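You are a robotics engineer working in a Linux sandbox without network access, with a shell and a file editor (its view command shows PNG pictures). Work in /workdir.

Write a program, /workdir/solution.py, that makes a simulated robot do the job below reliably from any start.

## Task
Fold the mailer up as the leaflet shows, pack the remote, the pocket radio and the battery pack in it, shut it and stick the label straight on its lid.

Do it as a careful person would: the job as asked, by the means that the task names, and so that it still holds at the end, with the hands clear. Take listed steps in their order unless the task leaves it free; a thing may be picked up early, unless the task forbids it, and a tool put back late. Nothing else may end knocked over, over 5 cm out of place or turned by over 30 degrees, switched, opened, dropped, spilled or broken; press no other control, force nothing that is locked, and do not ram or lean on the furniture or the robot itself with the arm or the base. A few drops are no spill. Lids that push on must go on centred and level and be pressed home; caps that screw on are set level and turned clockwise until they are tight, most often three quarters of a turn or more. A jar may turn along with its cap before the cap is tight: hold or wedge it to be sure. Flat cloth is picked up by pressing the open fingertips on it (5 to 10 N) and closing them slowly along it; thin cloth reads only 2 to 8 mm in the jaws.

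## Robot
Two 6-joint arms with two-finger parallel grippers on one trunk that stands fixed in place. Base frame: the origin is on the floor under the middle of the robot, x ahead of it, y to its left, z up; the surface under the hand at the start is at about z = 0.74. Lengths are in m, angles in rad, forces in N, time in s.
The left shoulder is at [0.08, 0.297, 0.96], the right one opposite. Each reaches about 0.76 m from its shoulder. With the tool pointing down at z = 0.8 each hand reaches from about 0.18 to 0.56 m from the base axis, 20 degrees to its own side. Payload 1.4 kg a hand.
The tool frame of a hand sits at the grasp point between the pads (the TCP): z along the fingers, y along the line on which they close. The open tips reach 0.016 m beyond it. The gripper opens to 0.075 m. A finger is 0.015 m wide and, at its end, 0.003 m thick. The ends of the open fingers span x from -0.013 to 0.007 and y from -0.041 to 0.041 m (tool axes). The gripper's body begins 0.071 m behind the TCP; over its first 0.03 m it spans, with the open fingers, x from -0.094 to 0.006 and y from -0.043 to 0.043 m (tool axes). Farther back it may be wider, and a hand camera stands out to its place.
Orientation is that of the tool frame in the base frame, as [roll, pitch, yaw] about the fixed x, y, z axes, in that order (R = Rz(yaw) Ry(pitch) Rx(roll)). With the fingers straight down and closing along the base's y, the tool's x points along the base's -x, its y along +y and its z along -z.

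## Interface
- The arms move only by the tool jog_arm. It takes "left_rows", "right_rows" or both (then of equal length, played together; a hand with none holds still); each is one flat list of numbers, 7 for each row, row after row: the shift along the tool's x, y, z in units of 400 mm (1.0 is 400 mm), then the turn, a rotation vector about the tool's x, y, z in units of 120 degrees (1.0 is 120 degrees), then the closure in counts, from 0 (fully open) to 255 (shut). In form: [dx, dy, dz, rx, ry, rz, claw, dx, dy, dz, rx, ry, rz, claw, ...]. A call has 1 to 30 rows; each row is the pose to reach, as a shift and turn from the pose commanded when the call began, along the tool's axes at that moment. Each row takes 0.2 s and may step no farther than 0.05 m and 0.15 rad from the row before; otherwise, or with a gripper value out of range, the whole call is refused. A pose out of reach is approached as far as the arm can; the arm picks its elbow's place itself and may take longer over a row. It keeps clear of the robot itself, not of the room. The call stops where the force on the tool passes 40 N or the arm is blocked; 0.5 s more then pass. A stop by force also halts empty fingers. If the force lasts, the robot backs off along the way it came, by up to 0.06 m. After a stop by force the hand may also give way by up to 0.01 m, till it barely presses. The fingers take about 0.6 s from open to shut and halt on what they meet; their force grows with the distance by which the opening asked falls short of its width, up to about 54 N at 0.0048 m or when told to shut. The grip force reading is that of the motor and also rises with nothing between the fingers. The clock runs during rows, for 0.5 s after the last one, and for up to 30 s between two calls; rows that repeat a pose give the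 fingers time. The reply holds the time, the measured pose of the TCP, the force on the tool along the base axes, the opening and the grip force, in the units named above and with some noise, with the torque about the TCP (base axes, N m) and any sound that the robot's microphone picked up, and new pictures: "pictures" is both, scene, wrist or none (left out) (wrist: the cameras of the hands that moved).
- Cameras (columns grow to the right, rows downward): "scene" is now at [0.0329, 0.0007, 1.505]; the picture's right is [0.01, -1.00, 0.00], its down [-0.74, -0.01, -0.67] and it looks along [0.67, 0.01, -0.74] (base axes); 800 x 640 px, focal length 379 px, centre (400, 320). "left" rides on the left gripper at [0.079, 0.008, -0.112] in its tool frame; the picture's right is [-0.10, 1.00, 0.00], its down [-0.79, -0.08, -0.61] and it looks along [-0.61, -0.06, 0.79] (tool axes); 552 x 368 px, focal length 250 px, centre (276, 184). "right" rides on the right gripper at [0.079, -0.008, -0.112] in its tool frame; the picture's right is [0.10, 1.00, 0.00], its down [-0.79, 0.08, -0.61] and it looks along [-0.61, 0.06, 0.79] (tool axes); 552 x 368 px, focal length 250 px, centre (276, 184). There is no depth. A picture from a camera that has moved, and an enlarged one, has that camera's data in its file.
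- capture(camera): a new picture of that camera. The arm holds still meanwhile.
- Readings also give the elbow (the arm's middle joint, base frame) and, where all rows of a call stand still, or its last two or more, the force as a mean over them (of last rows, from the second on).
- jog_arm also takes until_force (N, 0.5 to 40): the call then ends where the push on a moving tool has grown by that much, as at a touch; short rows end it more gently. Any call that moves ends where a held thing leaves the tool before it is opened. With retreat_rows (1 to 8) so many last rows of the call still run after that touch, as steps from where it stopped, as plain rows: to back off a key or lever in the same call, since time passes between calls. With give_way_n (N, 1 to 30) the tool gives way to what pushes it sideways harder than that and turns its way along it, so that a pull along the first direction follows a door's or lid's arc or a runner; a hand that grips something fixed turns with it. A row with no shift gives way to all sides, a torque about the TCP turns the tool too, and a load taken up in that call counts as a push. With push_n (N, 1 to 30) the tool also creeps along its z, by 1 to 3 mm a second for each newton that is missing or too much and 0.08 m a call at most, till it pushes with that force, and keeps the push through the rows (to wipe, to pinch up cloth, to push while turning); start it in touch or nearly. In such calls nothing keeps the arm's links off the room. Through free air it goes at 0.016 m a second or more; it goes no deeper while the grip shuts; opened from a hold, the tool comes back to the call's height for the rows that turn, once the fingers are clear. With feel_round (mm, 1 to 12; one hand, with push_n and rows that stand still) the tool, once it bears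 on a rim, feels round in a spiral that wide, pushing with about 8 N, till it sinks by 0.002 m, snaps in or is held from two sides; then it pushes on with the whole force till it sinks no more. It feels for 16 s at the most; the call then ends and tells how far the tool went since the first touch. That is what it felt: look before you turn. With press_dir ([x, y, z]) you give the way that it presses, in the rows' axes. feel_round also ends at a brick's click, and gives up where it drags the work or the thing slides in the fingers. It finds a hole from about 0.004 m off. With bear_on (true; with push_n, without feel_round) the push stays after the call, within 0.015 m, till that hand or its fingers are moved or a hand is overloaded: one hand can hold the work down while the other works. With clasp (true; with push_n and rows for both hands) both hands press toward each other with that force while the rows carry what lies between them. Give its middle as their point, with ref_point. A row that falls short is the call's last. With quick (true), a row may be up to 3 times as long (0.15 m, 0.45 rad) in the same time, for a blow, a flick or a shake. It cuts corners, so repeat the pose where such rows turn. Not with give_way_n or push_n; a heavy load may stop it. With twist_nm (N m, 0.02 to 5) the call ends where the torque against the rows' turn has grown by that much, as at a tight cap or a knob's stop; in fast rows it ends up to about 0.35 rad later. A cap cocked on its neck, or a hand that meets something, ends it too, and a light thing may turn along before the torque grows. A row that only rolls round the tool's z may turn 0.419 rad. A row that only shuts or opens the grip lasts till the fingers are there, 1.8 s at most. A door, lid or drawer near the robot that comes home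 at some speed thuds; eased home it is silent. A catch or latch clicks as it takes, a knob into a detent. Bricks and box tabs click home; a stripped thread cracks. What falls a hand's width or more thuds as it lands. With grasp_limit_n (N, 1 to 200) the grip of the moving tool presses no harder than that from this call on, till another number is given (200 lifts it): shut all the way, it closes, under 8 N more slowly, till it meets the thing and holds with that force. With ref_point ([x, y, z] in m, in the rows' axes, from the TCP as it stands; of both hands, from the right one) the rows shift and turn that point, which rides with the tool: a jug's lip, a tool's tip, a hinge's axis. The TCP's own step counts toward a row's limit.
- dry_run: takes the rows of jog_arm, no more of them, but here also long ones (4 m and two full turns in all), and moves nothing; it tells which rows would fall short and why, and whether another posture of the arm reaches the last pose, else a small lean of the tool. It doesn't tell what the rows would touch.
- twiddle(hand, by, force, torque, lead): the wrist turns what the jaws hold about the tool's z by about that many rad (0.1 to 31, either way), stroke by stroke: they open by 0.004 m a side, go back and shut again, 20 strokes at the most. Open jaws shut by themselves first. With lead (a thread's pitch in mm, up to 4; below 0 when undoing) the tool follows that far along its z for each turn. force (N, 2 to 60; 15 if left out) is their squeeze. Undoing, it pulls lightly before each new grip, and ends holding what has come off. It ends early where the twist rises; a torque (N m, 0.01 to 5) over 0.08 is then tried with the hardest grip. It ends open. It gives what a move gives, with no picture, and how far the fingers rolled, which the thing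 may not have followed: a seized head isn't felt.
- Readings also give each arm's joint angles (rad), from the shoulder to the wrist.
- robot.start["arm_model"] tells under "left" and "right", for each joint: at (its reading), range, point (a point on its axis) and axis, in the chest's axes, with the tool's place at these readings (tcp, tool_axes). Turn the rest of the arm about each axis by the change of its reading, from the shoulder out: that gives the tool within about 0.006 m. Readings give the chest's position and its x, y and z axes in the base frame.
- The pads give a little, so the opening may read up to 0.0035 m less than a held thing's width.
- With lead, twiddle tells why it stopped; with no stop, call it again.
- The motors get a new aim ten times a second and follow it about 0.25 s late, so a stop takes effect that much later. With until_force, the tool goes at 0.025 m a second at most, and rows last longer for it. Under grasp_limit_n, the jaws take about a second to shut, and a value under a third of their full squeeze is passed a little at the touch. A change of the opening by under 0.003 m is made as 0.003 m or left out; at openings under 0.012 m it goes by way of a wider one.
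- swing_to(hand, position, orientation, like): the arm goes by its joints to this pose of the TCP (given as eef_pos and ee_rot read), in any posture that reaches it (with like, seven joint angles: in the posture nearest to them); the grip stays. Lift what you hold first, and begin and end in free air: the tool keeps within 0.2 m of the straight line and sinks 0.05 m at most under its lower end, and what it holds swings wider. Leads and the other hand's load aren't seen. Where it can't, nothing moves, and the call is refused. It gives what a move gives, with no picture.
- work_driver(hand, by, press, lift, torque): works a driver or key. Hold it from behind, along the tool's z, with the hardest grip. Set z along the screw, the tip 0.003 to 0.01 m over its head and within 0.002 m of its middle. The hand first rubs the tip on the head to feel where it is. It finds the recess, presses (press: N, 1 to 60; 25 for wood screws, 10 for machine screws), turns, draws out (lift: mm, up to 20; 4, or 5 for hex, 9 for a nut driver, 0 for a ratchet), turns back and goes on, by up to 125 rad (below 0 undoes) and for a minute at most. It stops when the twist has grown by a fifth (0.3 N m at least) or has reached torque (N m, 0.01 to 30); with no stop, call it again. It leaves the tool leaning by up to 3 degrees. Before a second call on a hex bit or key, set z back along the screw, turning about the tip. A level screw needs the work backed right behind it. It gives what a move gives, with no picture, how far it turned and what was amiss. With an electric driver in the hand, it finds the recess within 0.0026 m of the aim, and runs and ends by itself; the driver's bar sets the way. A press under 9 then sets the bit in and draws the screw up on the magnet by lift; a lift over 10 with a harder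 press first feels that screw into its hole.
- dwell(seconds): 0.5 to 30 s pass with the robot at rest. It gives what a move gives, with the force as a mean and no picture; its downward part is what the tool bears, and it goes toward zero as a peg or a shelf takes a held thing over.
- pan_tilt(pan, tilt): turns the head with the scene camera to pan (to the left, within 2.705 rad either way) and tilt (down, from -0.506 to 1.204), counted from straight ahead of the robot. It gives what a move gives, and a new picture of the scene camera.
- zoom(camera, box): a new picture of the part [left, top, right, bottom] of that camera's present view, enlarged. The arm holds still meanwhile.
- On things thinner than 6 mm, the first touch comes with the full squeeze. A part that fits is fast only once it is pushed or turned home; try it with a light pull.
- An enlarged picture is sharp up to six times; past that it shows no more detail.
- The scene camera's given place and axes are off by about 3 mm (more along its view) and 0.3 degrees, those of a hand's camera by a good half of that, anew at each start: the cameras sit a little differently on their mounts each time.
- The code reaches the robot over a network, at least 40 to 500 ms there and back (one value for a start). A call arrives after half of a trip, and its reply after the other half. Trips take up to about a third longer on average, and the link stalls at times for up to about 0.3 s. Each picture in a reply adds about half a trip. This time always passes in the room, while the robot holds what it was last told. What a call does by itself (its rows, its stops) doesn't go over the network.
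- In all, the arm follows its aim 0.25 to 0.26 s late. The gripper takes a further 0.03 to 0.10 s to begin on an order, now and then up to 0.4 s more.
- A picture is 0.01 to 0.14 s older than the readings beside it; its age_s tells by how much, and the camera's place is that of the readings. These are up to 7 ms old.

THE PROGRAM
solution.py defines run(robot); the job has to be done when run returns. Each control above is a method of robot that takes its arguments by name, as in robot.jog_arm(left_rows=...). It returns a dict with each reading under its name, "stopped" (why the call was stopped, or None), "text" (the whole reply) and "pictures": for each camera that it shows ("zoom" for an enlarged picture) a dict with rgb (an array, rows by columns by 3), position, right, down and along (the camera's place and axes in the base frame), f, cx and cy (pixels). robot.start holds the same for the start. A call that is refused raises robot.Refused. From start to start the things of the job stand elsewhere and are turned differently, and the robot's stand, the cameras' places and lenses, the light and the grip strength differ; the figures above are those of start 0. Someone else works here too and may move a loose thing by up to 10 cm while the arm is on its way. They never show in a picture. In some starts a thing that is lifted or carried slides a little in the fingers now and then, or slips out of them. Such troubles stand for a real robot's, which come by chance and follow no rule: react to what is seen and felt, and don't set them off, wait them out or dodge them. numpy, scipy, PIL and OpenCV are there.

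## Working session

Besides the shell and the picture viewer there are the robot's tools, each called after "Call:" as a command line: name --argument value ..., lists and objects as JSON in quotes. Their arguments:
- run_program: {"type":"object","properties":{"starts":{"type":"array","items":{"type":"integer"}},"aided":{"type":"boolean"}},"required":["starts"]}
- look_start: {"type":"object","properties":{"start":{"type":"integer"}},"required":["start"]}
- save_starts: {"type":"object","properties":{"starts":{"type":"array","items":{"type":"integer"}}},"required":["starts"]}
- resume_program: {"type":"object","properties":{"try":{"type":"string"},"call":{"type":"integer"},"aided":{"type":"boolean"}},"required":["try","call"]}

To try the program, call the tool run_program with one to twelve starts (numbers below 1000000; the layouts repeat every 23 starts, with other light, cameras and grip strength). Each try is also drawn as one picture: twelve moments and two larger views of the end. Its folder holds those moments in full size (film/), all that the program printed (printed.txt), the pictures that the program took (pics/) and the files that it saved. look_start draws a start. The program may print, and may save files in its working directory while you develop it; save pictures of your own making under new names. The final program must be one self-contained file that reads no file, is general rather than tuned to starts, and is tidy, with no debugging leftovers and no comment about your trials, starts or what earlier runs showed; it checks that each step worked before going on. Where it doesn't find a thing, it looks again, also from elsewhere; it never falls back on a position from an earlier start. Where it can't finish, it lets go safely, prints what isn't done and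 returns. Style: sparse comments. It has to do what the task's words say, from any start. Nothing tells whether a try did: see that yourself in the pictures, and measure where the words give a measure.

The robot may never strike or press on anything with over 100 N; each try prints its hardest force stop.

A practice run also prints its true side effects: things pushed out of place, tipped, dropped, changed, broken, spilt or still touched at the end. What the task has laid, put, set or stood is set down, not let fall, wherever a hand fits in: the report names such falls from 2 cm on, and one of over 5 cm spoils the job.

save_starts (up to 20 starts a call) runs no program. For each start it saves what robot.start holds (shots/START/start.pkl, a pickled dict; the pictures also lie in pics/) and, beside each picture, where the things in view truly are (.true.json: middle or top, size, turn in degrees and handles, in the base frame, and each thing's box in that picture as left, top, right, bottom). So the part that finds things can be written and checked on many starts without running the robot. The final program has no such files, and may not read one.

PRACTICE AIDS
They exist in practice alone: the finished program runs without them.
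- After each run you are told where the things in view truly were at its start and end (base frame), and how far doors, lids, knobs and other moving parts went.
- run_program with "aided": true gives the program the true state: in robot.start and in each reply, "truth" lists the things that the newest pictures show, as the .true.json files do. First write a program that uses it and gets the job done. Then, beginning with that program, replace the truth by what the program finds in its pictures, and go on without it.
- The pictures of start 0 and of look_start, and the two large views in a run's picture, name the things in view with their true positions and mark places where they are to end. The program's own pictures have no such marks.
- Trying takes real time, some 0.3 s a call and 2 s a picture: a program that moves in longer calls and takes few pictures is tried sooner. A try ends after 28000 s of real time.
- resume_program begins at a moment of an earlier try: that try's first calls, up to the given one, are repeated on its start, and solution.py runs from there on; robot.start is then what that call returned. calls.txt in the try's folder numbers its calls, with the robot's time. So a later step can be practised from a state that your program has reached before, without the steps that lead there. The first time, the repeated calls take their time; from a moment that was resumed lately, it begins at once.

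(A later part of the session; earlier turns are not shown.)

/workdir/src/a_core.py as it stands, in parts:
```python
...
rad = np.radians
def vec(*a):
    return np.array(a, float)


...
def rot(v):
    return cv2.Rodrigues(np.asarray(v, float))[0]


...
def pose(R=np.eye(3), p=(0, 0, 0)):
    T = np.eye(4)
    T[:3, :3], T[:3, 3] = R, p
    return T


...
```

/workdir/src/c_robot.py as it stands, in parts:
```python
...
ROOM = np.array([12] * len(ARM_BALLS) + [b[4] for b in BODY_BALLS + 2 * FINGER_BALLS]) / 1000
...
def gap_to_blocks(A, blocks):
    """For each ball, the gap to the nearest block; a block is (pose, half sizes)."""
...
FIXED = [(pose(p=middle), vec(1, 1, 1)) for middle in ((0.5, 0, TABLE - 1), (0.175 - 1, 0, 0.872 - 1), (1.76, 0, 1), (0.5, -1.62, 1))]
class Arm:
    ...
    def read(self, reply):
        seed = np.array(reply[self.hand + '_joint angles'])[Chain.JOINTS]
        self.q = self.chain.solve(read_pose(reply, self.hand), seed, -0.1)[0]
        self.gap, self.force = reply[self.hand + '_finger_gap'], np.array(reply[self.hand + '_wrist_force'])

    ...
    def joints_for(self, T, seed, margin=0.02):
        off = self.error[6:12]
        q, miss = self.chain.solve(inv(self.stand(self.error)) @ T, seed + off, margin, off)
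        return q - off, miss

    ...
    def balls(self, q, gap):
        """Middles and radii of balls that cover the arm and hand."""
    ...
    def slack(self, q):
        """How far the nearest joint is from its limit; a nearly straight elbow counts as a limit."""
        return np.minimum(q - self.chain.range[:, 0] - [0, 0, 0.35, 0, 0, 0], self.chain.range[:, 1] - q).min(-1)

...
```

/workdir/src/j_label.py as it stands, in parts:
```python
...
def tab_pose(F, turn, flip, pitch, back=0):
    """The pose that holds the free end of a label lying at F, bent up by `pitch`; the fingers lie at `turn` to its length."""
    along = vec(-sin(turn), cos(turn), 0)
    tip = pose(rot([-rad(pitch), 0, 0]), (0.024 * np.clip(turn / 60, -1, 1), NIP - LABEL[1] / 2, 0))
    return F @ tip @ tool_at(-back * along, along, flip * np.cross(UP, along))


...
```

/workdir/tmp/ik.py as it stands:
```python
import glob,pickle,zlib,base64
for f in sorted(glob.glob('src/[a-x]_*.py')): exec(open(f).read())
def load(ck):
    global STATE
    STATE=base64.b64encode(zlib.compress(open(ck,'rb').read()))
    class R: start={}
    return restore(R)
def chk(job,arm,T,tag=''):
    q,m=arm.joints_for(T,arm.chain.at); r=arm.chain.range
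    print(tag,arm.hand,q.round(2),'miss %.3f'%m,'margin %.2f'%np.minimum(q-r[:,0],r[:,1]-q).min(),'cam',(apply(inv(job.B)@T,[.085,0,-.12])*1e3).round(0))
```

```bash
cd /workdir && cat > tmp/t50.py <<'E'
import pickle,sys
exec(open('tmp/ik.py').read())
job=load('runs/047_start5/ck_shut.pkl'); R=job.right
labs=[(.426,-.313,-71),(.345,-.22,-88),(.482,-.397,-112),(.536,-.203,-112),(.594,-.294,-107),(.486,-.407,-80),(.461,-.322,-127),(.409,-.461,-107),(.362,-.46,-52),(.539,-.327,-72),(.33,-.3,-90),(.62,-.47,-60),(.34,-.25,-130),(.34,-.25,-50)]
gams=(-45,-30,-15,0,15,30,45,60)
def table(F,obst,flip,pitch):
    T=np.array([[tab_pose(F,g,flip,pitch,b) for b in (0,0.025)] for g in gams])
    q,miss=R.joints_for(T,R.chain.at); sl=R.slack(q).min(1); room=(gap_to_blocks(R.balls(q,0.02),obst)-ROOM).min((1,2))
    return ''.join('   .' if m.max()>1e-3 or s<0.03 else '%4d'%np.clip(r*1e3,-99,20) for m,s,r in zip(miss,sl,room))
print(gams)
for x,y,yaw in labs:
    F=pose(rot([0,0,rad(yaw)]),(x,y,.815)); fd=(F@pose(p=(0,.027,-.038)),vec(.06,.059,.0375))
    for flip in (1,-1): print('%.2f %.2f %4d'%(x,y,yaw),'%2d'%flip,' |'.join(table(F,FIXED+[fd],flip,p) for p in (35,50,65)))
for x,y,yaw in ((.41,0,-90),(.44,-.03,-90)):
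    F=pose(rot([0,0,rad(yaw)]),(x,y,.81))@pose(p=(0.02,0,0))
    for flip in (1,-1): print('%.2f %.2f %4d'%(x,y,yaw),'%2d'%flip,' |'.join(table(F,FIXED,flip,p) for p in (35,50,65)))
E
python3 tmp/t50.py
```

```text
(-45, -30, -15, 0, 15, 30, 45, 60)
0.43 -0.31  -71  1    .   .   .  20  20  11 -11   . |  20  20  20  20  20  18  -2   . |  20  20  20  20  20  15   5   .
0.43 -0.31  -71 -1   -9   .   .   .   .   .   .   . |   9  18  20  20   .   .   .   . |   5  15  20  20   .   .   .   .
0.34 -0.22  -88  1    .   .   .   .   .   .  -5  -2 |   .   .   .   .   .  13   9   1 |   .   .   .  20  20  15   5   0
0.34 -0.22  -88 -1  -18 -33 -17   .   .   .   .   . |   7   7   3   2   .   .   .   . |   5  15  20  20  20  20   .   .
0.48 -0.40 -112  1    .   .  20  20  20  20   1 -48 |   .   .  20  20  20  18  -9 -51 |   .   .  20  20  20  15 -19 -54
0.48 -0.40 -112 -1   12  20  20  20  20  20  20   . |   9  18  20  20  20  20  20   . |   5  15  20  20  20  20  20   .
0.54 -0.20 -112  1    .   .   .   .  20  20  12   5 |   .   .   .   .  20  18   9   1 |   .   .   .   .   .  15   5   0
0.54 -0.20 -112 -1    .  20  20  20  20  20  20  18 |   .  18  20  20  20  20  20  19 |   .   .  20  20  20  20  20  15
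0.59 -0.29 -107  1    .   .  20  20  20  20  12   5 |   .   .  20  20  20  18   9   1 |   .   .  20  20  20  15   5   0
0.59 -0.29 -107 -1   12  20  20  20  20  20  20  20 |   .  18  20  20  20  20  20  19 |   .  15  20  20  20  20  20  15
0.49 -0.41  -80  1   14  20  20  20 -15 -66 -94   . |  20  20  20  20  -8 -59 -91   . |  20  20  20  20   1 -49   .   .
0.49 -0.41  -80 -1   12  16  20  20   .   .   .   . |   9  18  20   .   .   .   .   . |   5  15  20  20   .   .   .   .
0.46 -0.32 -127  1    .   .   .   .  12   .   . -38 |   .   .   .   .   .  18   7  -5 |   .   .   .   .   .  15   5   0
0.46 -0.32 -127 -1    .  20  20  20  20  16   .   . |   .  18  20  20  20  20  20  14 |   .  15  20  20  20  20  20  15
0.41 -0.46 -107  1    .   .   .  11   2 -43 -93 -99 |   .  20  20  20  11 -51 -98 -99 |  20  20  20  20   0 -59 -99 -99
0.41 -0.46 -107 -1   12  20  16   .  17   .   .   . |   9  18  20  20  20   .   .   . |   5  15  20  20  20   .   .   .
0.36 -0.46  -52  1  -31 -31 -71 -99 -99   .   .   . | -23 -13 -44 -90 -99   .   .   . | -14   3  -9 -58 -96   .   .   .
0.36 -0.46  -52 -1    .   .   .   .   .   .   .   . |   .   .   .   .   .   .   .   . |   .   .   .   .   .   .   .   .
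0.54 -0.33  -72  1   20  20  20  20  20   6 -20   . |  20  20  20  20  20  17 -12   . |  20  20  20  20  20  15   .   .
0.54 -0.33  -72 -1   12  20  20  20   .   .   .   . |   9  18  20  20   .   .   .   . |   5  15  20  20   .   .   .   .
0.33 -0.30  -90  1    .   .   .   .   . -30 -26 -11 |   .   .   .   .  -7  -4   0  -7 |   .   .  20  20  20  15   5  -4
0.33 -0.30  -90 -1  -26 -30   .   .   .   .   .   . |   0  -4  -7   .   .   .   .   . |   5  15  20  20  20   .   .   .
0.62 -0.47  -60  1   20  20 -23 -83   .   .   .   . |  20  20  -6 -64   .   .   .   . |  20  20  18 -38   .   .   .   .
0.62 -0.47  -60 -1   12   .   .   .   .   .   .   . |   .   .   .   .   .   .   .   . |   .   .   .   .   .   .   .   .
0.34 -0.25 -130  1    .   .   .   .   .   .   .   . |   .   .   .   .   .   .   .   . |   .   .   .   .   .   .   .   .
0.34 -0.25 -130 -1    .  18   1  -8 -24   .   .   . |   .  18  20  17  -3 -29   .   . |   .  15  20  20  14 -17   .   .
0.34 -0.25  -50  1    .   .   .  -8   1  18  12   . |   .   .  -3  17  20  18   9   . | -38 -17  14  20  20  15   5   .
0.34 -0.25  -50 -1    .   .   .   .   .   .   .   . | -39   .   .   .   .   .   .   . | -29 -28  -9   .   .   .   .   .
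0.41 0.00  -90  1    .   .   .   .   . -12   .   . |   .   .   .   .   .  20  20  10 |   .   .   .   .   .   .  20  14
0.41 0.00  -90 -1    .  20  11  10  11   7 -10   . |   .  20  20  20  20  20  20  14 |   .   .  20  20  20  20  20  20
0.44 -0.03  -90  1    .   .   .   .  12   0   0   9 |   .   .   .   .  20  20  20  10 |   .   .   .   .   .  20  20  14
0.44 -0.03  -90 -1    .  20  20  20  20  10  -3   . |   .  20  20  20  20  20  20  20 |   .  20  20  20  20  20  20  20
```

View /workdir/runs/048_start10/all.png

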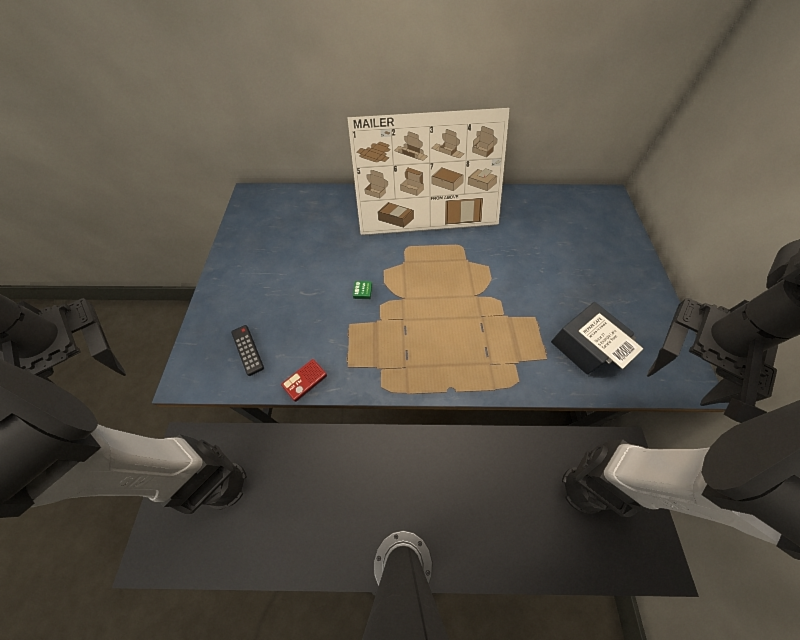

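```bash
cd /workdir; ls src tmp | head -120; wc -l src/*.py; cat src/j_label.py; cat tmp/e37.py
```

```text
src:
a_core.py
b_model.py
c_robot.py
d_see.py
e_survey.py
f_plan.py
f_slide.py
g_fold.py
h_shut.py
j_label.py
x_dev.py

tmp:
all.png
bounds.pkl
cal1.pkl
cal1.py
cal2.py
cal3.py
cal4.py
e1.py
e10.py
e11.py
e12.py
e13.py
e14.py
e15.py
e16.py
e17.py
e18.py
e18b.py
e19.py
e19b.py
e2.py
e20.py
e20b.py
e21.py
e21b.py
e22.py
e22b.py
e23.py
e23b.py
e24.py
e24b.py
e25.py
e25b.py
e26.py
e27.py
e28.py
e29.py
e3.py
e30.py
e31.py
e32.py
e33.py
e34.py
e35.py
e36.py
e37.py
e4.py
e5.py
e6.py
e7.py
e8.py
e9.py
fake.py
fitc.py
fitc2.py
fitc3.py
fk.sh
g.py
ik.py
k.py
lg.py
lg2.py
lg3.py
lib1.py
piv.py
pr.sh
reach.py
rect.png
rect.py
src_v1
sum.py
t1.py
t10.py
t11.py
t12.py
t13.py
t14.py
t15.py
t2.py
t3.py
t4.py
t40.py
t5.py
t50.py
t6.py
t7.py
t8.py
t9.py
v.png
v2.png
  108 src/a_core.py
  104 src/b_model.py
  332 src/c_robot.py
  135 src/d_see.py
  109 src/e_survey.py
   89 src/f_plan.py
   85 src/f_slide.py
  399 src/g_fold.py
   91 src/h_shut.py
   56 src/j_label.py
  143 src/x_dev.py
 1651 total


# ---------------------------------------------------------------- the label
LABEL = vec(0.076, 0.114)
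NIP = 0.012
LID_TOP = 0.0675


def tab_pose(F, turn, flip, pitch, back=0):
    """The pose that holds the free end of a label lying at F, bent up by `pitch`; the fingers lie at `turn` to its length."""
    along = vec(-sin(turn), cos(turn), 0)
    tip = pose(rot([-rad(pitch), 0, 0]), (0.024 * np.clip(turn / 60, -1, 1), NIP - LABEL[1] / 2, 0))
    return F @ tip @ tool_at(-back * along, along, flip * np.cross(UP, along))


def label_goal(job):
    return job.B @ pose(p=(0.02, 0.001, LID_TOP))


def lowered(job, grip, pitch, slope, above=0):
    """The held label's far end is over its place while the label slopes down to it."""
    free = LABEL[1] - NIP
    return tab_pose(label_goal(job) @ pose(p=(0, free * (1 - cos(slope)), free * sin(slope) + above)), *grip, pitch)


def lay_label(job, grip, pitch):
    bot, left, right = job.bot, job.left, job.right
    hanging = pitch + 14
    bot.move({right: lowered(job, grip, pitch, hanging, 0.012)}, speed=0.1)
    lab('hover')
    for slope in (hanging, 0.6 * hanging, 10, 2):
        bot.move({right: lowered(job, grip, pitch, slope)}, speed=0.04)
        lab(f'slope {slope}')
    hold_down(job, left, (-20,), (25, 35), (180, 165, 195), right.balls(right.q, 0.02), [{}], z=LID_TOP * 1000, force=10)
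    lab('pressed')
    bot.move({right: (by_finger(job, lowered(job, grip, pitch, 3), 0.014, (0, 0, -1)), claw_for(0.014))}, speed=0.03, rest=3)
    lab('opened')
    for out in (0.008, 0.03):
        bot.move({right: shifted(right.aim, job.way(0, -out, 0.1 * out))}, speed=0.04)
        lab('out')


def rub_label(job):
    bot, left, right = job.bot, job.left, job.right
    let_go(job, left)
    hold_down(job, left, (65,), (0,), (180,), None, [{}], z=LID_TOP * 1000, force=14)

    def tip(x, y, z=0, force=0, way=0):
        return right.pressing(inward(job, right, (20 + x, y, LID_TOP * 1000 + z), 180, 25, 90), force * job.way(0, 0.5 * way, -1))
    go(job, right, tip(0, 15, 30), SHUT)
    for x, first, last in ((0, 15, -52), (0, -10, 52), (-24, 50, -52), (24, -50, 52)):
        way = np.sign(last - first)
        bot.move({right: [tip(x, first, 12), tip(x, first, 0, 7), tip(x, first, 0, 7, way), tip(x, last, 0, 7, way), tip(x, last, 0, 2), tip(x, last, 12)]}, speed=0.08)
        lab('rubbed')
    bot.move({right: tip(x, last, 50)})
    let_go(job, left, 0.05)
def lab(tag):
    look(job,tag,(20,0,75),0.1); t=truth(bot.reply).get('label',{}); m=truth(bot.reply).get('mailer',{}); print(tag,[t.get(k) for k in ('centre','yaw','tilt','foot_top_z')],m.get('centre'),m.get('yaw'),R.gap,R.force,job.tip_of(R).round(1))
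def run(robot):
    setup(robot)
    go(job,L,rest_pose(L))
    lay_label(job,(20,1),25); checkpoint(job,'laid')
    rub_label(job)
    go(job,L,rest_pose(L)); go(job,R,rest_pose(R)); lab('end')
```

```bash
cd /workdir; cat src/a_core.py src/b_model.py src/c_robot.py
```

```text
import numpy as np
import cv2
from scipy.optimize import least_squares
from scipy.spatial.transform import Rotation

HANDS = ('left', 'right')
UP = np.array([0.0, 0.0, 1.0])
rad = np.radians


def vec(*a):
    return np.array(a, float)


def unit(v):
    v = np.asarray(v, float)
    return v / np.linalg.norm(v)


def rot(v):
    return cv2.Rodrigues(np.asarray(v, float))[0]


def rotvec(R):
    return Rotation.from_matrix(R).as_rotvec()


def pose(R=np.eye(3), p=(0, 0, 0)):
    T = np.eye(4)
    T[:3, :3], T[:3, 3] = R, p
    return T


def inv(T):
    return pose(T[:3, :3].T, -T[:3, :3].T @ T[:3, 3])


def apply(T, P):
    return np.asarray(P, float) @ T[:3, :3].T + T[:3, 3]


def hinge(point, axis, angle):
    R = rot(np.asarray(axis, float) * angle)
    return pose(R, point - R @ point)


def blend(A, B, t):
    R = rot(rotvec(B[:3, :3] @ A[:3, :3].T) * t) @ A[:3, :3]
    return pose(R, A[:3, 3] + (B[:3, 3] - A[:3, 3]) * t)


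def apart(A, B):
    return np.linalg.norm(A[:3, 3] - B[:3, 3]), np.linalg.norm(rotvec(A[:3, :3].T @ B[:3, :3]))


def wrap(a, period=2 * np.pi):
    return (a + period / 2) % period - period / 2


def read_pose(reply, hand):
    return pose(Rotation.from_euler('xyz', reply[hand + '_ee_rot']).as_matrix(), reply[hand + '_eef_pos'])


class Chain:
    """Kinematics of one arm, in the base frame."""
    JOINTS = [0, 1, 3, 4, 5, 6]

    def __init__(self, start, hand):
        m = start['arm_model'][hand]
        chest = pose(np.array(start['chest axes']).T, start['chest position'])
        pick = lambda key: np.array(m[key], float)[self.JOINTS]
        self.at, self.range = pick('at'), pick('range')
        self.point = apply(chest, pick('point'))
        self.axis = np.array([unit(chest[:3, :3] @ a) for a in pick('axis')])
        self.tool = chest @ pose(Rotation.from_matrix(np.array(m['tool_axes']).T).as_matrix(), m['tcp'])

    def links(self, q):
        """How far each link has moved from where it was at the start; q may be a stack of postures."""
        twist = np.zeros((6, 4, 4))
        twist[:, :3, :3] = np.cross(np.eye(3), self.axis[:, None])
        twist[:, :3, 3] = np.cross(self.point, self.axis)
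        d = (q - self.at)[..., None, None]
        T = np.eye(4) + np.sin(d) * twist + (1 - np.cos(d)) * (twist @ twist)
        for k in range(1, 6):
            T[..., k, :, :] = T[..., k - 1, :, :] @ T[..., k, :, :]
        return T

    def frames(self, q):
        T = self.links(q)
        points = (T[..., :3, :3] @ self.point[..., None])[..., 0] + T[..., :3, 3]
        return T[..., 5, :, :] @ self.tool, points, (T[..., :3, :3] @ self.axis[..., None])[..., 0]

    def solve(self, goal, q, margin=0.0, offset=0.0):
        lo, hi = self.range[:, 0] + margin + offset, self.range[:, 1] - margin + offset
        shape, goal = goal.shape[:-2], goal.reshape(-1, 4, 4)
        q = np.clip(np.broadcast_to(q, shape + (6,)), lo, hi).reshape(-1, 6)
        miss, open_ = np.zeros(len(q)), np.arange(len(q))
        for _ in range(30):
            T, points, axes = self.frames(q[open_])
            e = np.c_[goal[open_, :3, 3] - T[:, :3, 3], 0.2 * rotvec(goal[open_, :3, :3] @ T[:, :3, :3].transpose(0, 2, 1))]
            miss[open_] = np.linalg.norm(e, axis=1)
            J = np.concatenate([np.cross(axes, T[:, None, :3, 3] - points), 0.2 * axes], 2)
            step = np.linalg.solve(J @ J.transpose(0, 2, 1) + 2e-5 * np.eye(6), J @ e[..., None])[..., 0]
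            q[open_] = np.clip(q[open_] + step * 0.4 / np.maximum(np.abs(step).max(1, keepdims=True), 0.4), lo, hi)
            open_ = open_[miss[open_] > 1e-4]
            if not len(open_):
                break
        return q.reshape(shape + (6,)), miss.reshape(shape)


# ---------------------------------------------------------------- the mailer
CARD = 0.003


def mirrored(half):
    return half + [(-x, y) for x, y in half[::-1]]


def make_panels():
    """name: (parent, point on the crease, axis, outline), in the flat blank's frame (lid toward +y)."""
    notch = [(10.2 * np.cos(a), -129.3 + 10.2 * np.sin(a)) for a in rad([75, 45, 20, 0])]
    round_ = [(65.5 + 22 * np.cos(a), 291 + 22 * np.sin(a)) for a in rad([0, 22, 45, 68, 90])]
    ear = [(100, 67.5), (157, 67.5), (160.4, 71), (160.4, 110.8), (134, 124.8), (100, 127.2)]
    wing = [(92.3, 131.4), (104.7, 134), (117.8, 142), (130, 155), (140, 170), (148, 184.5), (148, 227), (92.3, 246.7)]
    table = {
        'base': (None, (0, 0), (1, 0), mirrored([(103.2, -64), (103.2, 64)])),
        'front': ('base', (0, -64), (-1, 0), mirrored(notch + [(100, -129.3), (100, -64)])),
        'back': ('base', (0, 64), (1, 0), mirrored([(100, 64), (100, 129.2)])),
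        'lid': ('back', (0, 129.2), (1, 0), mirrored([(92.3, 129.2), (92.3, 253.3)])),
        'flap': ('lid', (0, 253.3), (1, 0), mirrored([(87.5, 253.3)] + round_))}
    for side, s in (('L', -1), ('R', 1)):
        for name, parent, x, outline in (
                ('fear', 'front', 100, [(x, -y) for x, y in ear[::-1]]),
                ('bear', 'back', 100, ear),
                ('wing', 'lid', 92.3, wing),
                ('outer', 'base', 103.2, [(103.2, -65.5), (168.2, -65.5), (168.2, 65.5), (103.2, 65.5)]),
                ('top', 'outer' + side, 168.2, [(168.2, -61.5), (175, -61.4), (175, 61.4), (168.2, 61.5)]),
                ('inner', 'top' + side, 175, [(175, -61.4), (238.6, -58.5), (238.6, 58.5), (175, 61.4)])):
            table[name + side] = (parent, (s * x, 0), (0, -s), [(s * a, b) for a, b in outline[::s]])
    return {n: (p, vec(*c, 500 * CARD) / 1000, vec(*a, 0), np.array(o) / 1000) for n, (p, c, a, o) in table.items()}


PANELS = make_panels()


def panel_frames(B, angles):
    F = {}
    for name, (parent, point, axis, _) in PANELS.items():
        F[name] = B if parent is None else F[parent] @ hinge(point, axis, rad(angles.get(name, 0.0)))
    return F


def inside(poly, P):
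    a, b = poly, np.roll(poly, -1, 0)
    x, y = P[:, :1], P[:, 1:2]
    with np.errstate(divide='ignore', invalid='ignore'):
        cross = ((a[:, 1] > y) != (b[:, 1] > y)) & (x < a[:, 0] + (y - a[:, 1]) * (b[:, 0] - a[:, 0]) / (b[:, 1] - a[:, 1]))
    return cross.sum(1) % 2 == 1


def make_rims(step=0.005):
    """Per panel: points along its outline, their outward normals, and whether the rim is a cut edge."""
    rims = {}
    for name, (_, _, _, poly) in PANELS.items():
        P, N = [], []
        for a, b in zip(poly, np.roll(poly, -1, 0)):
            n = max(1, int(np.linalg.norm(b - a) / step))
            P += [a + (b - a) * (i + 0.5) / n for i in range(n)]
            N += [unit([b[1] - a[1], a[0] - b[0]])] * n
        P, N = np.array(P), np.array(N)
        cut = ~np.any([inside(o[3], P + 0.001 * N) for o in PANELS.values()], 0)
        rims[name] = (np.c_[P, np.zeros(len(P))], np.c_[N, np.zeros(len(P))], cut)
    return rims


RIMS = make_rims()


class View:
    """A picture and its camera."""

    def __init__(self, pic, T=None):
        self.rgb, self.f, self.c = pic['rgb'], pic['f'], vec(pic['cx'] - 0.5, pic['cy'] - 0.5)
        R = Rotation.from_matrix(np.array([pic['right'], pic['down'], pic['along']]).T).as_matrix()
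        self.T = pose(R, pic['position']) if T is None else T
        self.h, self.w = self.rgb.shape[:2]

    def project(self, P, T=None):
        Q = apply(inv(self.T if T is None else T), P)
        return Q[..., :2] / np.maximum(Q[..., 2:], 0.01) * self.f + self.c

    def on_plane(self, uv, z):
        uv = np.asarray(uv, float)
        d = np.concatenate([(uv - self.c) / self.f, np.ones(uv.shape[:-1] + (1,))], -1) @ self.T[:3, :3].T
        return self.T[:3, 3] + d * (z - self.T[2, 3]) / d[..., 2:]

    def sample(self, image, uv):
        uv = uv.astype(np.float32)
        return cv2.remap(image, uv[..., 0], uv[..., 1], cv2.INTER_LINEAR, borderMode=cv2.BORDER_REPLICATE)


def panel_blocks(B, angles, skip=()):
    """Thin blocks that cover the panels; a wing takes two."""
    blocks = []
    for name, T in panel_frames(B, angles).items():
        if name in skip:
            continue
        outline = PANELS[name][3]
        wing = name.startswith('wing')
        for part in (outline[abs(outline[:, 0]) < 0.12], outline[outline[:, 1] > 0.16]) if wing else [outline]:
            blocks.append((T @ pose(p=(*(part.max(0) + part.min(0)) / 2, CARD / 2)), vec(*np.ptp(part, axis=0) / 2, CARD / 2)))
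    return blocks


# ---------------------------------------------------------------- the robot
TABLE = 0.74
TIP = 0.016
OPEN, SHUT = 0, 255
STIFFNESS = vec(80, 80, 80, 15, 10, 10)
LAG = vec(2.8, 6.0, 5.0, 2.6, 3.6, 3.8) / 1000


class Trouble(Exception):
    pass


def claw_for(gap):
    return float(np.clip(255 * (1 - gap / 0.075), 0, 255))


def gap_for(claw):
    return 0.075 * (1 - claw / SHUT)


def tool_at(tip, along, x_hint):
    """Tool pose with the shut fingertips at tip, the fingers along `along` and the camera toward x_hint."""
    z = unit(along)
    x = unit(x_hint - z * (z @ x_hint))
    return pose(np.array([x, np.cross(z, x), z]).T, tip - TIP * z)


def heading(azimuth, tilt):
    """Unit vector that leans from straight down by tilt toward azimuth (degrees)."""
    a, t = rad(azimuth), rad(tilt)
    return vec(np.sin(t) * np.cos(a), np.sin(t) * np.sin(a), -np.cos(t))


def shifted(T, d):
    return pose(T[:3, :3], T[:3, 3] + d)


def hand_hulls(gap):
    """Convex pieces of the gripper, in the tool frame."""
    def slabs(*cuts):
        return np.array([(x, y, z) for z, xs, ys in cuts for x in xs for y in ys]) / 1000
    h, out = 500 * gap, []
    for s in (-1, 1):
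        cuts = [(15, (-6, 6.5), (s * h, s * (h + 2.5))), (-15, (-35, 7), (s * h, s * (h + 8))),
                (-58, (-78, 7), (s * (h + 3), s * (h + 27))), (-76, (-94, 7), (s * (h + 3), s * (h + 27)))]
        out += [slabs(*cuts[:2]), slabs(*cuts[1:])]
    return out + [slabs((-68, (-94, 7), (-45, 45)), (-98, (-94, 7), (-45, 45))),
                  slabs((-98, (-92, -15), (-29, 29)), (-160, (-73, -15), (-29, 29))),
                  slabs((-117, (-15, 75), (-12, 12)), (-127, (-15, 75), (-12, 12))),
                  slabs((-104, (72, 100), (-20, 20)), (-136, (72, 100), (-20, 20)))]


# Balls that cover an arm stretched ahead: link, x, z, radius (mm).
STRETCHED = vec(0, 0, np.pi / 2, 0, np.pi / 2, 0)
ARM_BALLS = np.array([(2, 80, 1224, 55), (2, 135, 1275, 40), (2, 190, 1284, 36), (2, 245, 1284, 36), (2, 295, 1284, 38),
                      (2, 338, 1277, 47), (3, 366, 1313, 35), (3, 399, 1345, 42), (4, 408, 1284, 36), (5, 445, 1284, 32)])


FINGER_BALLS = [(x, y, z, r, room) for xs, y, z, r, room in (
    ((-3, 3.5), 1.5, 12, 3.5, -99), ((-13, 3), 2.5, 2, 4, -99), ((-26, -12, 2.5), 4, -12, 5, -3), ((-39, -20, 0), 7, -28, 7.5, 0),
    ((-55, -30, -4), 12, -47, 11, 4), ((-76, -42, -6), 15, -66, 13, 8)) for x in xs]
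BODY_BALLS = ([(x, y, -83, 16, 8) for x in (-80, -55, -31, -7) for y in (-31, 31)] + [(-44, 0, -120, 30, 8)]
              + [(x, 0, -120, r, 8) for x, r in ((5, 13), (30, 12), (55, 12), (86, 22))])
# The clearance that each ball should have while the fingertips work.
ROOM = np.array([12] * len(ARM_BALLS) + [b[4] for b in BODY_BALLS + 2 * FINGER_BALLS]) / 1000


def hand_balls(gap):
    fingers = [(x, s * (500 * gap + y), z, r) for s in (-1, 1) for x, y, z, r, _ in FINGER_BALLS]
    return np.array([b[:4] for b in BODY_BALLS] + fingers) / 1000


def gap_to_balls(A, B):
    """For each ball of A, the gap to the nearest ball of B."""
    B = B.reshape(-1, 4)
    d = (A[..., :3] ** 2).sum(-1)[..., None] + (B[:, :3] ** 2).sum(1) - 2 * A[..., :3] @ B[:, :3].T
    return (np.sqrt(np.maximum(d, 0)) - B[:, 3]).min(-1) - A[..., 3]


def gap_to_blocks(A, blocks):
    """For each ball, the gap to the nearest block; a block is (pose, half sizes)."""
    gap = np.full(A.shape[:-1], np.inf)
    for T, half in blocks:
        d = abs((A[..., :3] - T[:3, 3]) @ T[:3, :3]) - half
        gap = np.minimum(gap, np.sqrt((np.maximum(d, 0) ** 2).sum(-1)) + np.minimum(d.max(-1), 0))
    return gap - A[..., 3]


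# The table, the robot's own stand, and the limits of the room ahead and to the right.
FIXED = [(pose(p=middle), vec(1, 1, 1)) for middle in ((0.5, 0, TABLE - 1), (0.175 - 1, 0, 0.872 - 1), (1.76, 0, 1), (0.5, -1.62, 1))]


class Arm:
    """One arm, with a model of how its true pose differs from its readings."""

    def __init__(self, start, hand):
        self.hand, self.side = hand, 1 if hand == 'left' else -1
        self.chain = Chain(start, hand)
        self.error = np.zeros(12)
        self.q = self.chain.at
        self.order = read_pose(start, hand)
        self.lead = np.zeros(6)
        self.claw = claw_for(start[hand + '_finger_gap'])
        self.mount = inv(self.order) @ View(start['pictures'][hand]).T
        self.camera, self.sights, self.fingertips = self.mount, [], []
        self.read(start)
        self.aim_q = self.q

    def read(self, reply):
        seed = np.array(reply[self.hand + '_joint angles'])[Chain.JOINTS]
        self.q = self.chain.solve(read_pose(reply, self.hand), seed, -0.1)[0]
        self.gap, self.force = reply[self.hand + '_finger_gap'], np.array(reply[self.hand + '_wrist_force'])

    def stand(self, e):
        return pose(rot(e[:3]), e[3:6] + self.chain.point[0] - rot(e[:3]) @ self.chain.point[0])

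    def true(self, q, e=None):
        e = self.error if e is None else e
        return self.stand(e) @ self.chain.frames(q + e[6:12])[0]

    def joints_for(self, T, seed, margin=0.02):
        off = self.error[6:12]
        q, miss = self.chain.solve(inv(self.stand(self.error)) @ T, seed + off, margin, off)
        return q - off, miss

    def jacobian(self, q, point):
        _, points, axes = self.chain.frames(q + self.error[6:])
        return np.cross(axes, point - points).T

    def pressing(self, T, force, point=None):
        """The aim with which the soft joints hold the tool at T while it exerts this force."""
        q = self.joints_for(T, self.aim_q)[0]
        return self.true(q + self.jacobian(q, apply(T, [0, 0, TIP]) if point is None else point).T @ force / STIFFNESS)

    def balls(self, q, gap):
        """Middles and radii of balls that cover the arm and hand."""
        home, hand = self.chain.links(STRETCHED), hand_balls(gap)
        P = np.vstack([[apply(inv(home[k]), vec(x, 300 * self.side, z) / 1000) for k, x, z, _ in ARM_BALLS], apply(self.chain.tool, hand[:, :3])])
        T = (self.stand(self.error) @ self.chain.links(q + self.error[6:]))[..., np.r_[ARM_BALLS[:, 0], [5] * len(hand)], :3, :]
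        out = np.empty(T.shape[:-2] + (4,))
        out[..., :3], out[..., 3] = np.einsum('...ij,...j', T, np.c_[P, np.ones(len(P))]), np.r_[ARM_BALLS[:, 3] / 1000, hand[:, 3]]
        return out

    def slack(self, q):
        """How far the nearest joint is from its limit; a nearly straight elbow counts as a limit."""
        return np.minimum(q - self.chain.range[:, 0] - [0, 0, 0.35, 0, 0, 0], self.chain.range[:, 1] - q).min(-1)

    @property
    def now(self):
        return self.true(self.q)

    @property
    def aim(self):
        return self.true(self.aim_q)

    @property
    def tip(self):
        return apply(self.now, [0, 0, TIP])

    def calibrate(self):
        """Fit the error model, and the camera's place on the hand, to the camera poses seen so far."""
        spread = np.r_[[0.015] * 3, [0.015] * 3, 0.008, 0.008, 0.008, 0.08, 0.008, 0.08]

        def misfit(x):
            camera = self.mount @ pose(rot(x[12:15]), x[15:])
            out = [x[:12] / spread, x[12:15] / 0.003, x[15:] / 0.002]
            for point, ray in self.fingertips:
                seen = apply(inv(camera), point)
                out.append((seen[:2] / seen[2] - ray) / 0.002)
            for q, T, W in self.sights:
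                D = inv(T) @ self.true(q, x) @ camera
                out.append(W @ np.r_[rotvec(D[:3, :3]), D[:3, 3]])
            return np.concatenate(out)
        fit = least_squares(misfit, np.r_[self.error, np.zeros(6)], loss='soft_l1', f_scale=2.0)
        self.error = fit.x[:12]
        self.camera = self.mount @ pose(rot(fit.x[12:15]), fit.x[15:])
        return fit.fun[18 + 2 * len(self.fingertips):].reshape(-1, 6)


class Robot:
    def __init__(self, robot):
        self.robot, self.calls = robot, 0
        self.left, self.right = (Arm(robot.start, h) for h in HANDS)
        self.arms = (self.left, self.right)
        self.head_fix = np.eye(4)
        self.head = View(robot.start['pictures']['scene'])
        self.heard = []

    def call(self, name, **args):
        self.calls += 1
        self.reply = getattr(self.robot, name)(**args)
        self.odd(name)
        self.heard += [line for line in self.reply['text'].split('\n') if line.startswith('heard') and 'click' in line]
        if 'left_eef_pos' in self.reply:
            for arm in self.arms:
                arm.read(self.reply)
        return self.reply

    def odd(self, name):
        lines = [l for l in self.reply['text'].split('\n') if l and not l.startswith(('clock', 'left_', 'right_', 'chest', 'head pan', 'left joints', 'right joints', 'stops so far', 'taken')) and 'cx and cy' not in l]
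        if lines:
            print('  !', self.calls, name, lines)

    def swing(self, arm, q):
        P = arm.chain.frames(q)[0]
        self.call('swing_to', hand=arm.hand, position=P[:3, 3].tolist(), orientation=Rotation.from_matrix(P[:3, :3]).as_euler('xyz').tolist(),
                  like=np.insert(q, 2, 0).tolist())
        arm.aim_q, arm.order, arm.lead = q, P, np.zeros(6)

    def turn_head(self, target):
        d = target - self.head.T[:3, 3]
        tilt = min(1.2, np.arctan2(-d[2], np.hypot(d[0], d[1])))
        self.head = View(self.call('pan_tilt', pan=float(np.arctan2(d[1], d[0])), tilt=float(tilt))['pictures']['scene'])
        return self.head

    def overview(self, points=None, margin=0.1):
        """A picture of the head camera, enlarged round the given points."""
        if points is None:
            view = View(self.call('capture', camera='scene')['pictures']['scene'])
        else:
            uv = self.head.project(points, self.head_fix @ self.head.T)
            middle, size = (uv.max(0) + uv.min(0)) / 2, np.ptp(uv, axis=0) * (1 + 2 * margin)
            half = np.clip(max(size[0] / 10, size[1] / 8), 13.4, 79) * vec(5, 4)
            middle = np.clip(middle, half, vec(self.head.w, self.head.h) - half)
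            view = View(self.call('zoom', camera='scene', box=[int(round(b)) for b in np.r_[middle - half, middle + half]])['pictures']['zoom'])
        view.T = self.head_fix @ self.head.T
        return view

    def hand_view(self, arm, reply=None):
        reply = reply or self.call('capture', camera=arm.hand)
        return View(reply['pictures'][arm.hand], arm.now @ arm.camera)

    def play(self, plans, **options):
        """Run rows given per arm as lists of (joint angles, claw)."""
        count = max(len(p) for p in plans.values())
        pieces = -(-count // 30)
        size = -(-count // pieces)
        pictures = options.pop('pictures', 'none')
        for first in range(0, count, size):
            args = {}
            for arm, plan in plans.items():
                rows, origin = [], inv(arm.order)
                for i in range(first, min(count, first + size)):
                    q, arm.claw = plan[min(i, len(plan) - 1)]
                    arm.lead = np.clip(arm.lead + (q - arm.aim_q) / 0.004, -1, 1)
                    arm.aim_q, arm.order = q, arm.chain.frames(q + LAG * arm.lead)[0]
                    D = origin @ arm.order
                    rows += [*(D[:3, 3] / 0.4), *(rotvec(D[:3, :3]) / rad(120)), arm.claw]
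                args[arm.hand + '_rows'] = [float(r) for r in rows]
            reply = self.call('jog_arm', pictures=pictures if first + size >= count else 'none', **args, **options)
            short = [a for a in plans if a.hand + ' hand out of reach' in reply['text']]
            for arm in self.arms if reply['stopped'] else short:
                if reply['stopped']:
                    arm.aim_q, arm.order, arm.lead = arm.q, arm.chain.frames(arm.q)[0], np.zeros(6)
                else:
                    self.swing(arm, arm.q)
            if reply['stopped'] or short:
                break
        return reply

    def move(self, ways, speed=0.15, rest=0, **options):
        """Move along straight pieces. ways: per arm a list of poses, or of (pose, claw); the lists run in step."""
        ways = {a: [w if isinstance(w, tuple) else (w, None) for w in (way if isinstance(way, list) else [way])]
                for a, way in ways.items()}
        plans = {a: [(a.aim_q, a.claw)] for a in ways}
        for k in range(max(len(w) for w in ways.values())):
            legs, n = {}, 1
            for arm, way in ways.items():
                q, claw = plans[arm][-1]
                here = arm.true(q)
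                goal, new = way[k] if k < len(way) else (here, None)
                d, a = apart(here, goal)
                n = max(n, int(np.ceil(max(d / (0.2 * speed), a / min(0.11, 1.3 * speed)) - 1e-6)))
                legs[arm] = here, goal, claw, claw if new is None else new
            for arm, (here, goal, claw, new) in legs.items():
                for i in range(1, n + 1):
                    q, miss = arm.joints_for(blend(here, goal, i / n), plans[arm][-1][0])
                    self.note_miss(arm, miss, k)
                    plans[arm].append((q, claw + (new - claw) * i / n))
        return self.play({a: p[1:] + [p[-1]] * rest for a, p in plans.items()}, **options)

    def note_miss(self, arm, miss, k):
        if miss > 0.003:
            raise Trouble(f'a pose is out of the {arm.hand} arm\'s reach ({k}, {miss:.3f})')

    def glide(self, routes, **options):
        """Move by the joints. routes: per arm a list of (posture, claw)."""
        plans = {}
        for arm, route in routes.items():
            plan = [(arm.aim_q, arm.claw)]
            for goal, claw in route:
                n = max(1, int(abs(claw - plan[-1][1]) / 80))
                while True:
                    Q = np.linspace(plan[-1][0], goal, n + 1)
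                    T = arm.true(Q)
                    worst = max(max(np.divide(apart(A, B), (0.04, 0.12))) for A, B in zip(T, T[1:]))
                    if worst <= 1:
                        break
                    n = max(n + 1, int(n * worst))
                plan += list(zip(Q, np.linspace(plan[-1][1], claw, n + 1)))[1:]
            plans[arm] = plan[1:]
        return self.play(plans, **options)

    def travel(self, goals, **options):
        """Move by the joints, through free air."""
        routes = {}
        for arm, goal in goals.items():
            goal, claw = goal if isinstance(goal, tuple) else (goal, arm.claw)
            q, miss = arm.joints_for(goal, arm.chain.at)
            self.note_miss(arm, miss, -1)
            routes[arm] = [(q, claw)]
        return self.glide(routes, **options)

    def wait(self, seconds):
        self.call('dwell', seconds=seconds)

    def grip(self, claws, **options):
        return self.play({a: [(a.aim_q, c)] for a, c in claws.items()}, **options)

    def settle(self, goals, within=0.001, tries=3):
        """Trim the aim until the hands are at their goals."""
        for _ in range(tries):
            ways = {}
            for arm, goal in goals.items():
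                e = apply(goal, [0, 0, TIP]) - arm.tip
                if np.linalg.norm(e) > within:
                    ways[arm] = shifted(arm.aim, 0.7 * e * min(1, 0.01 / np.linalg.norm(e)))
            if not ways:
                return
            self.move(ways)
```

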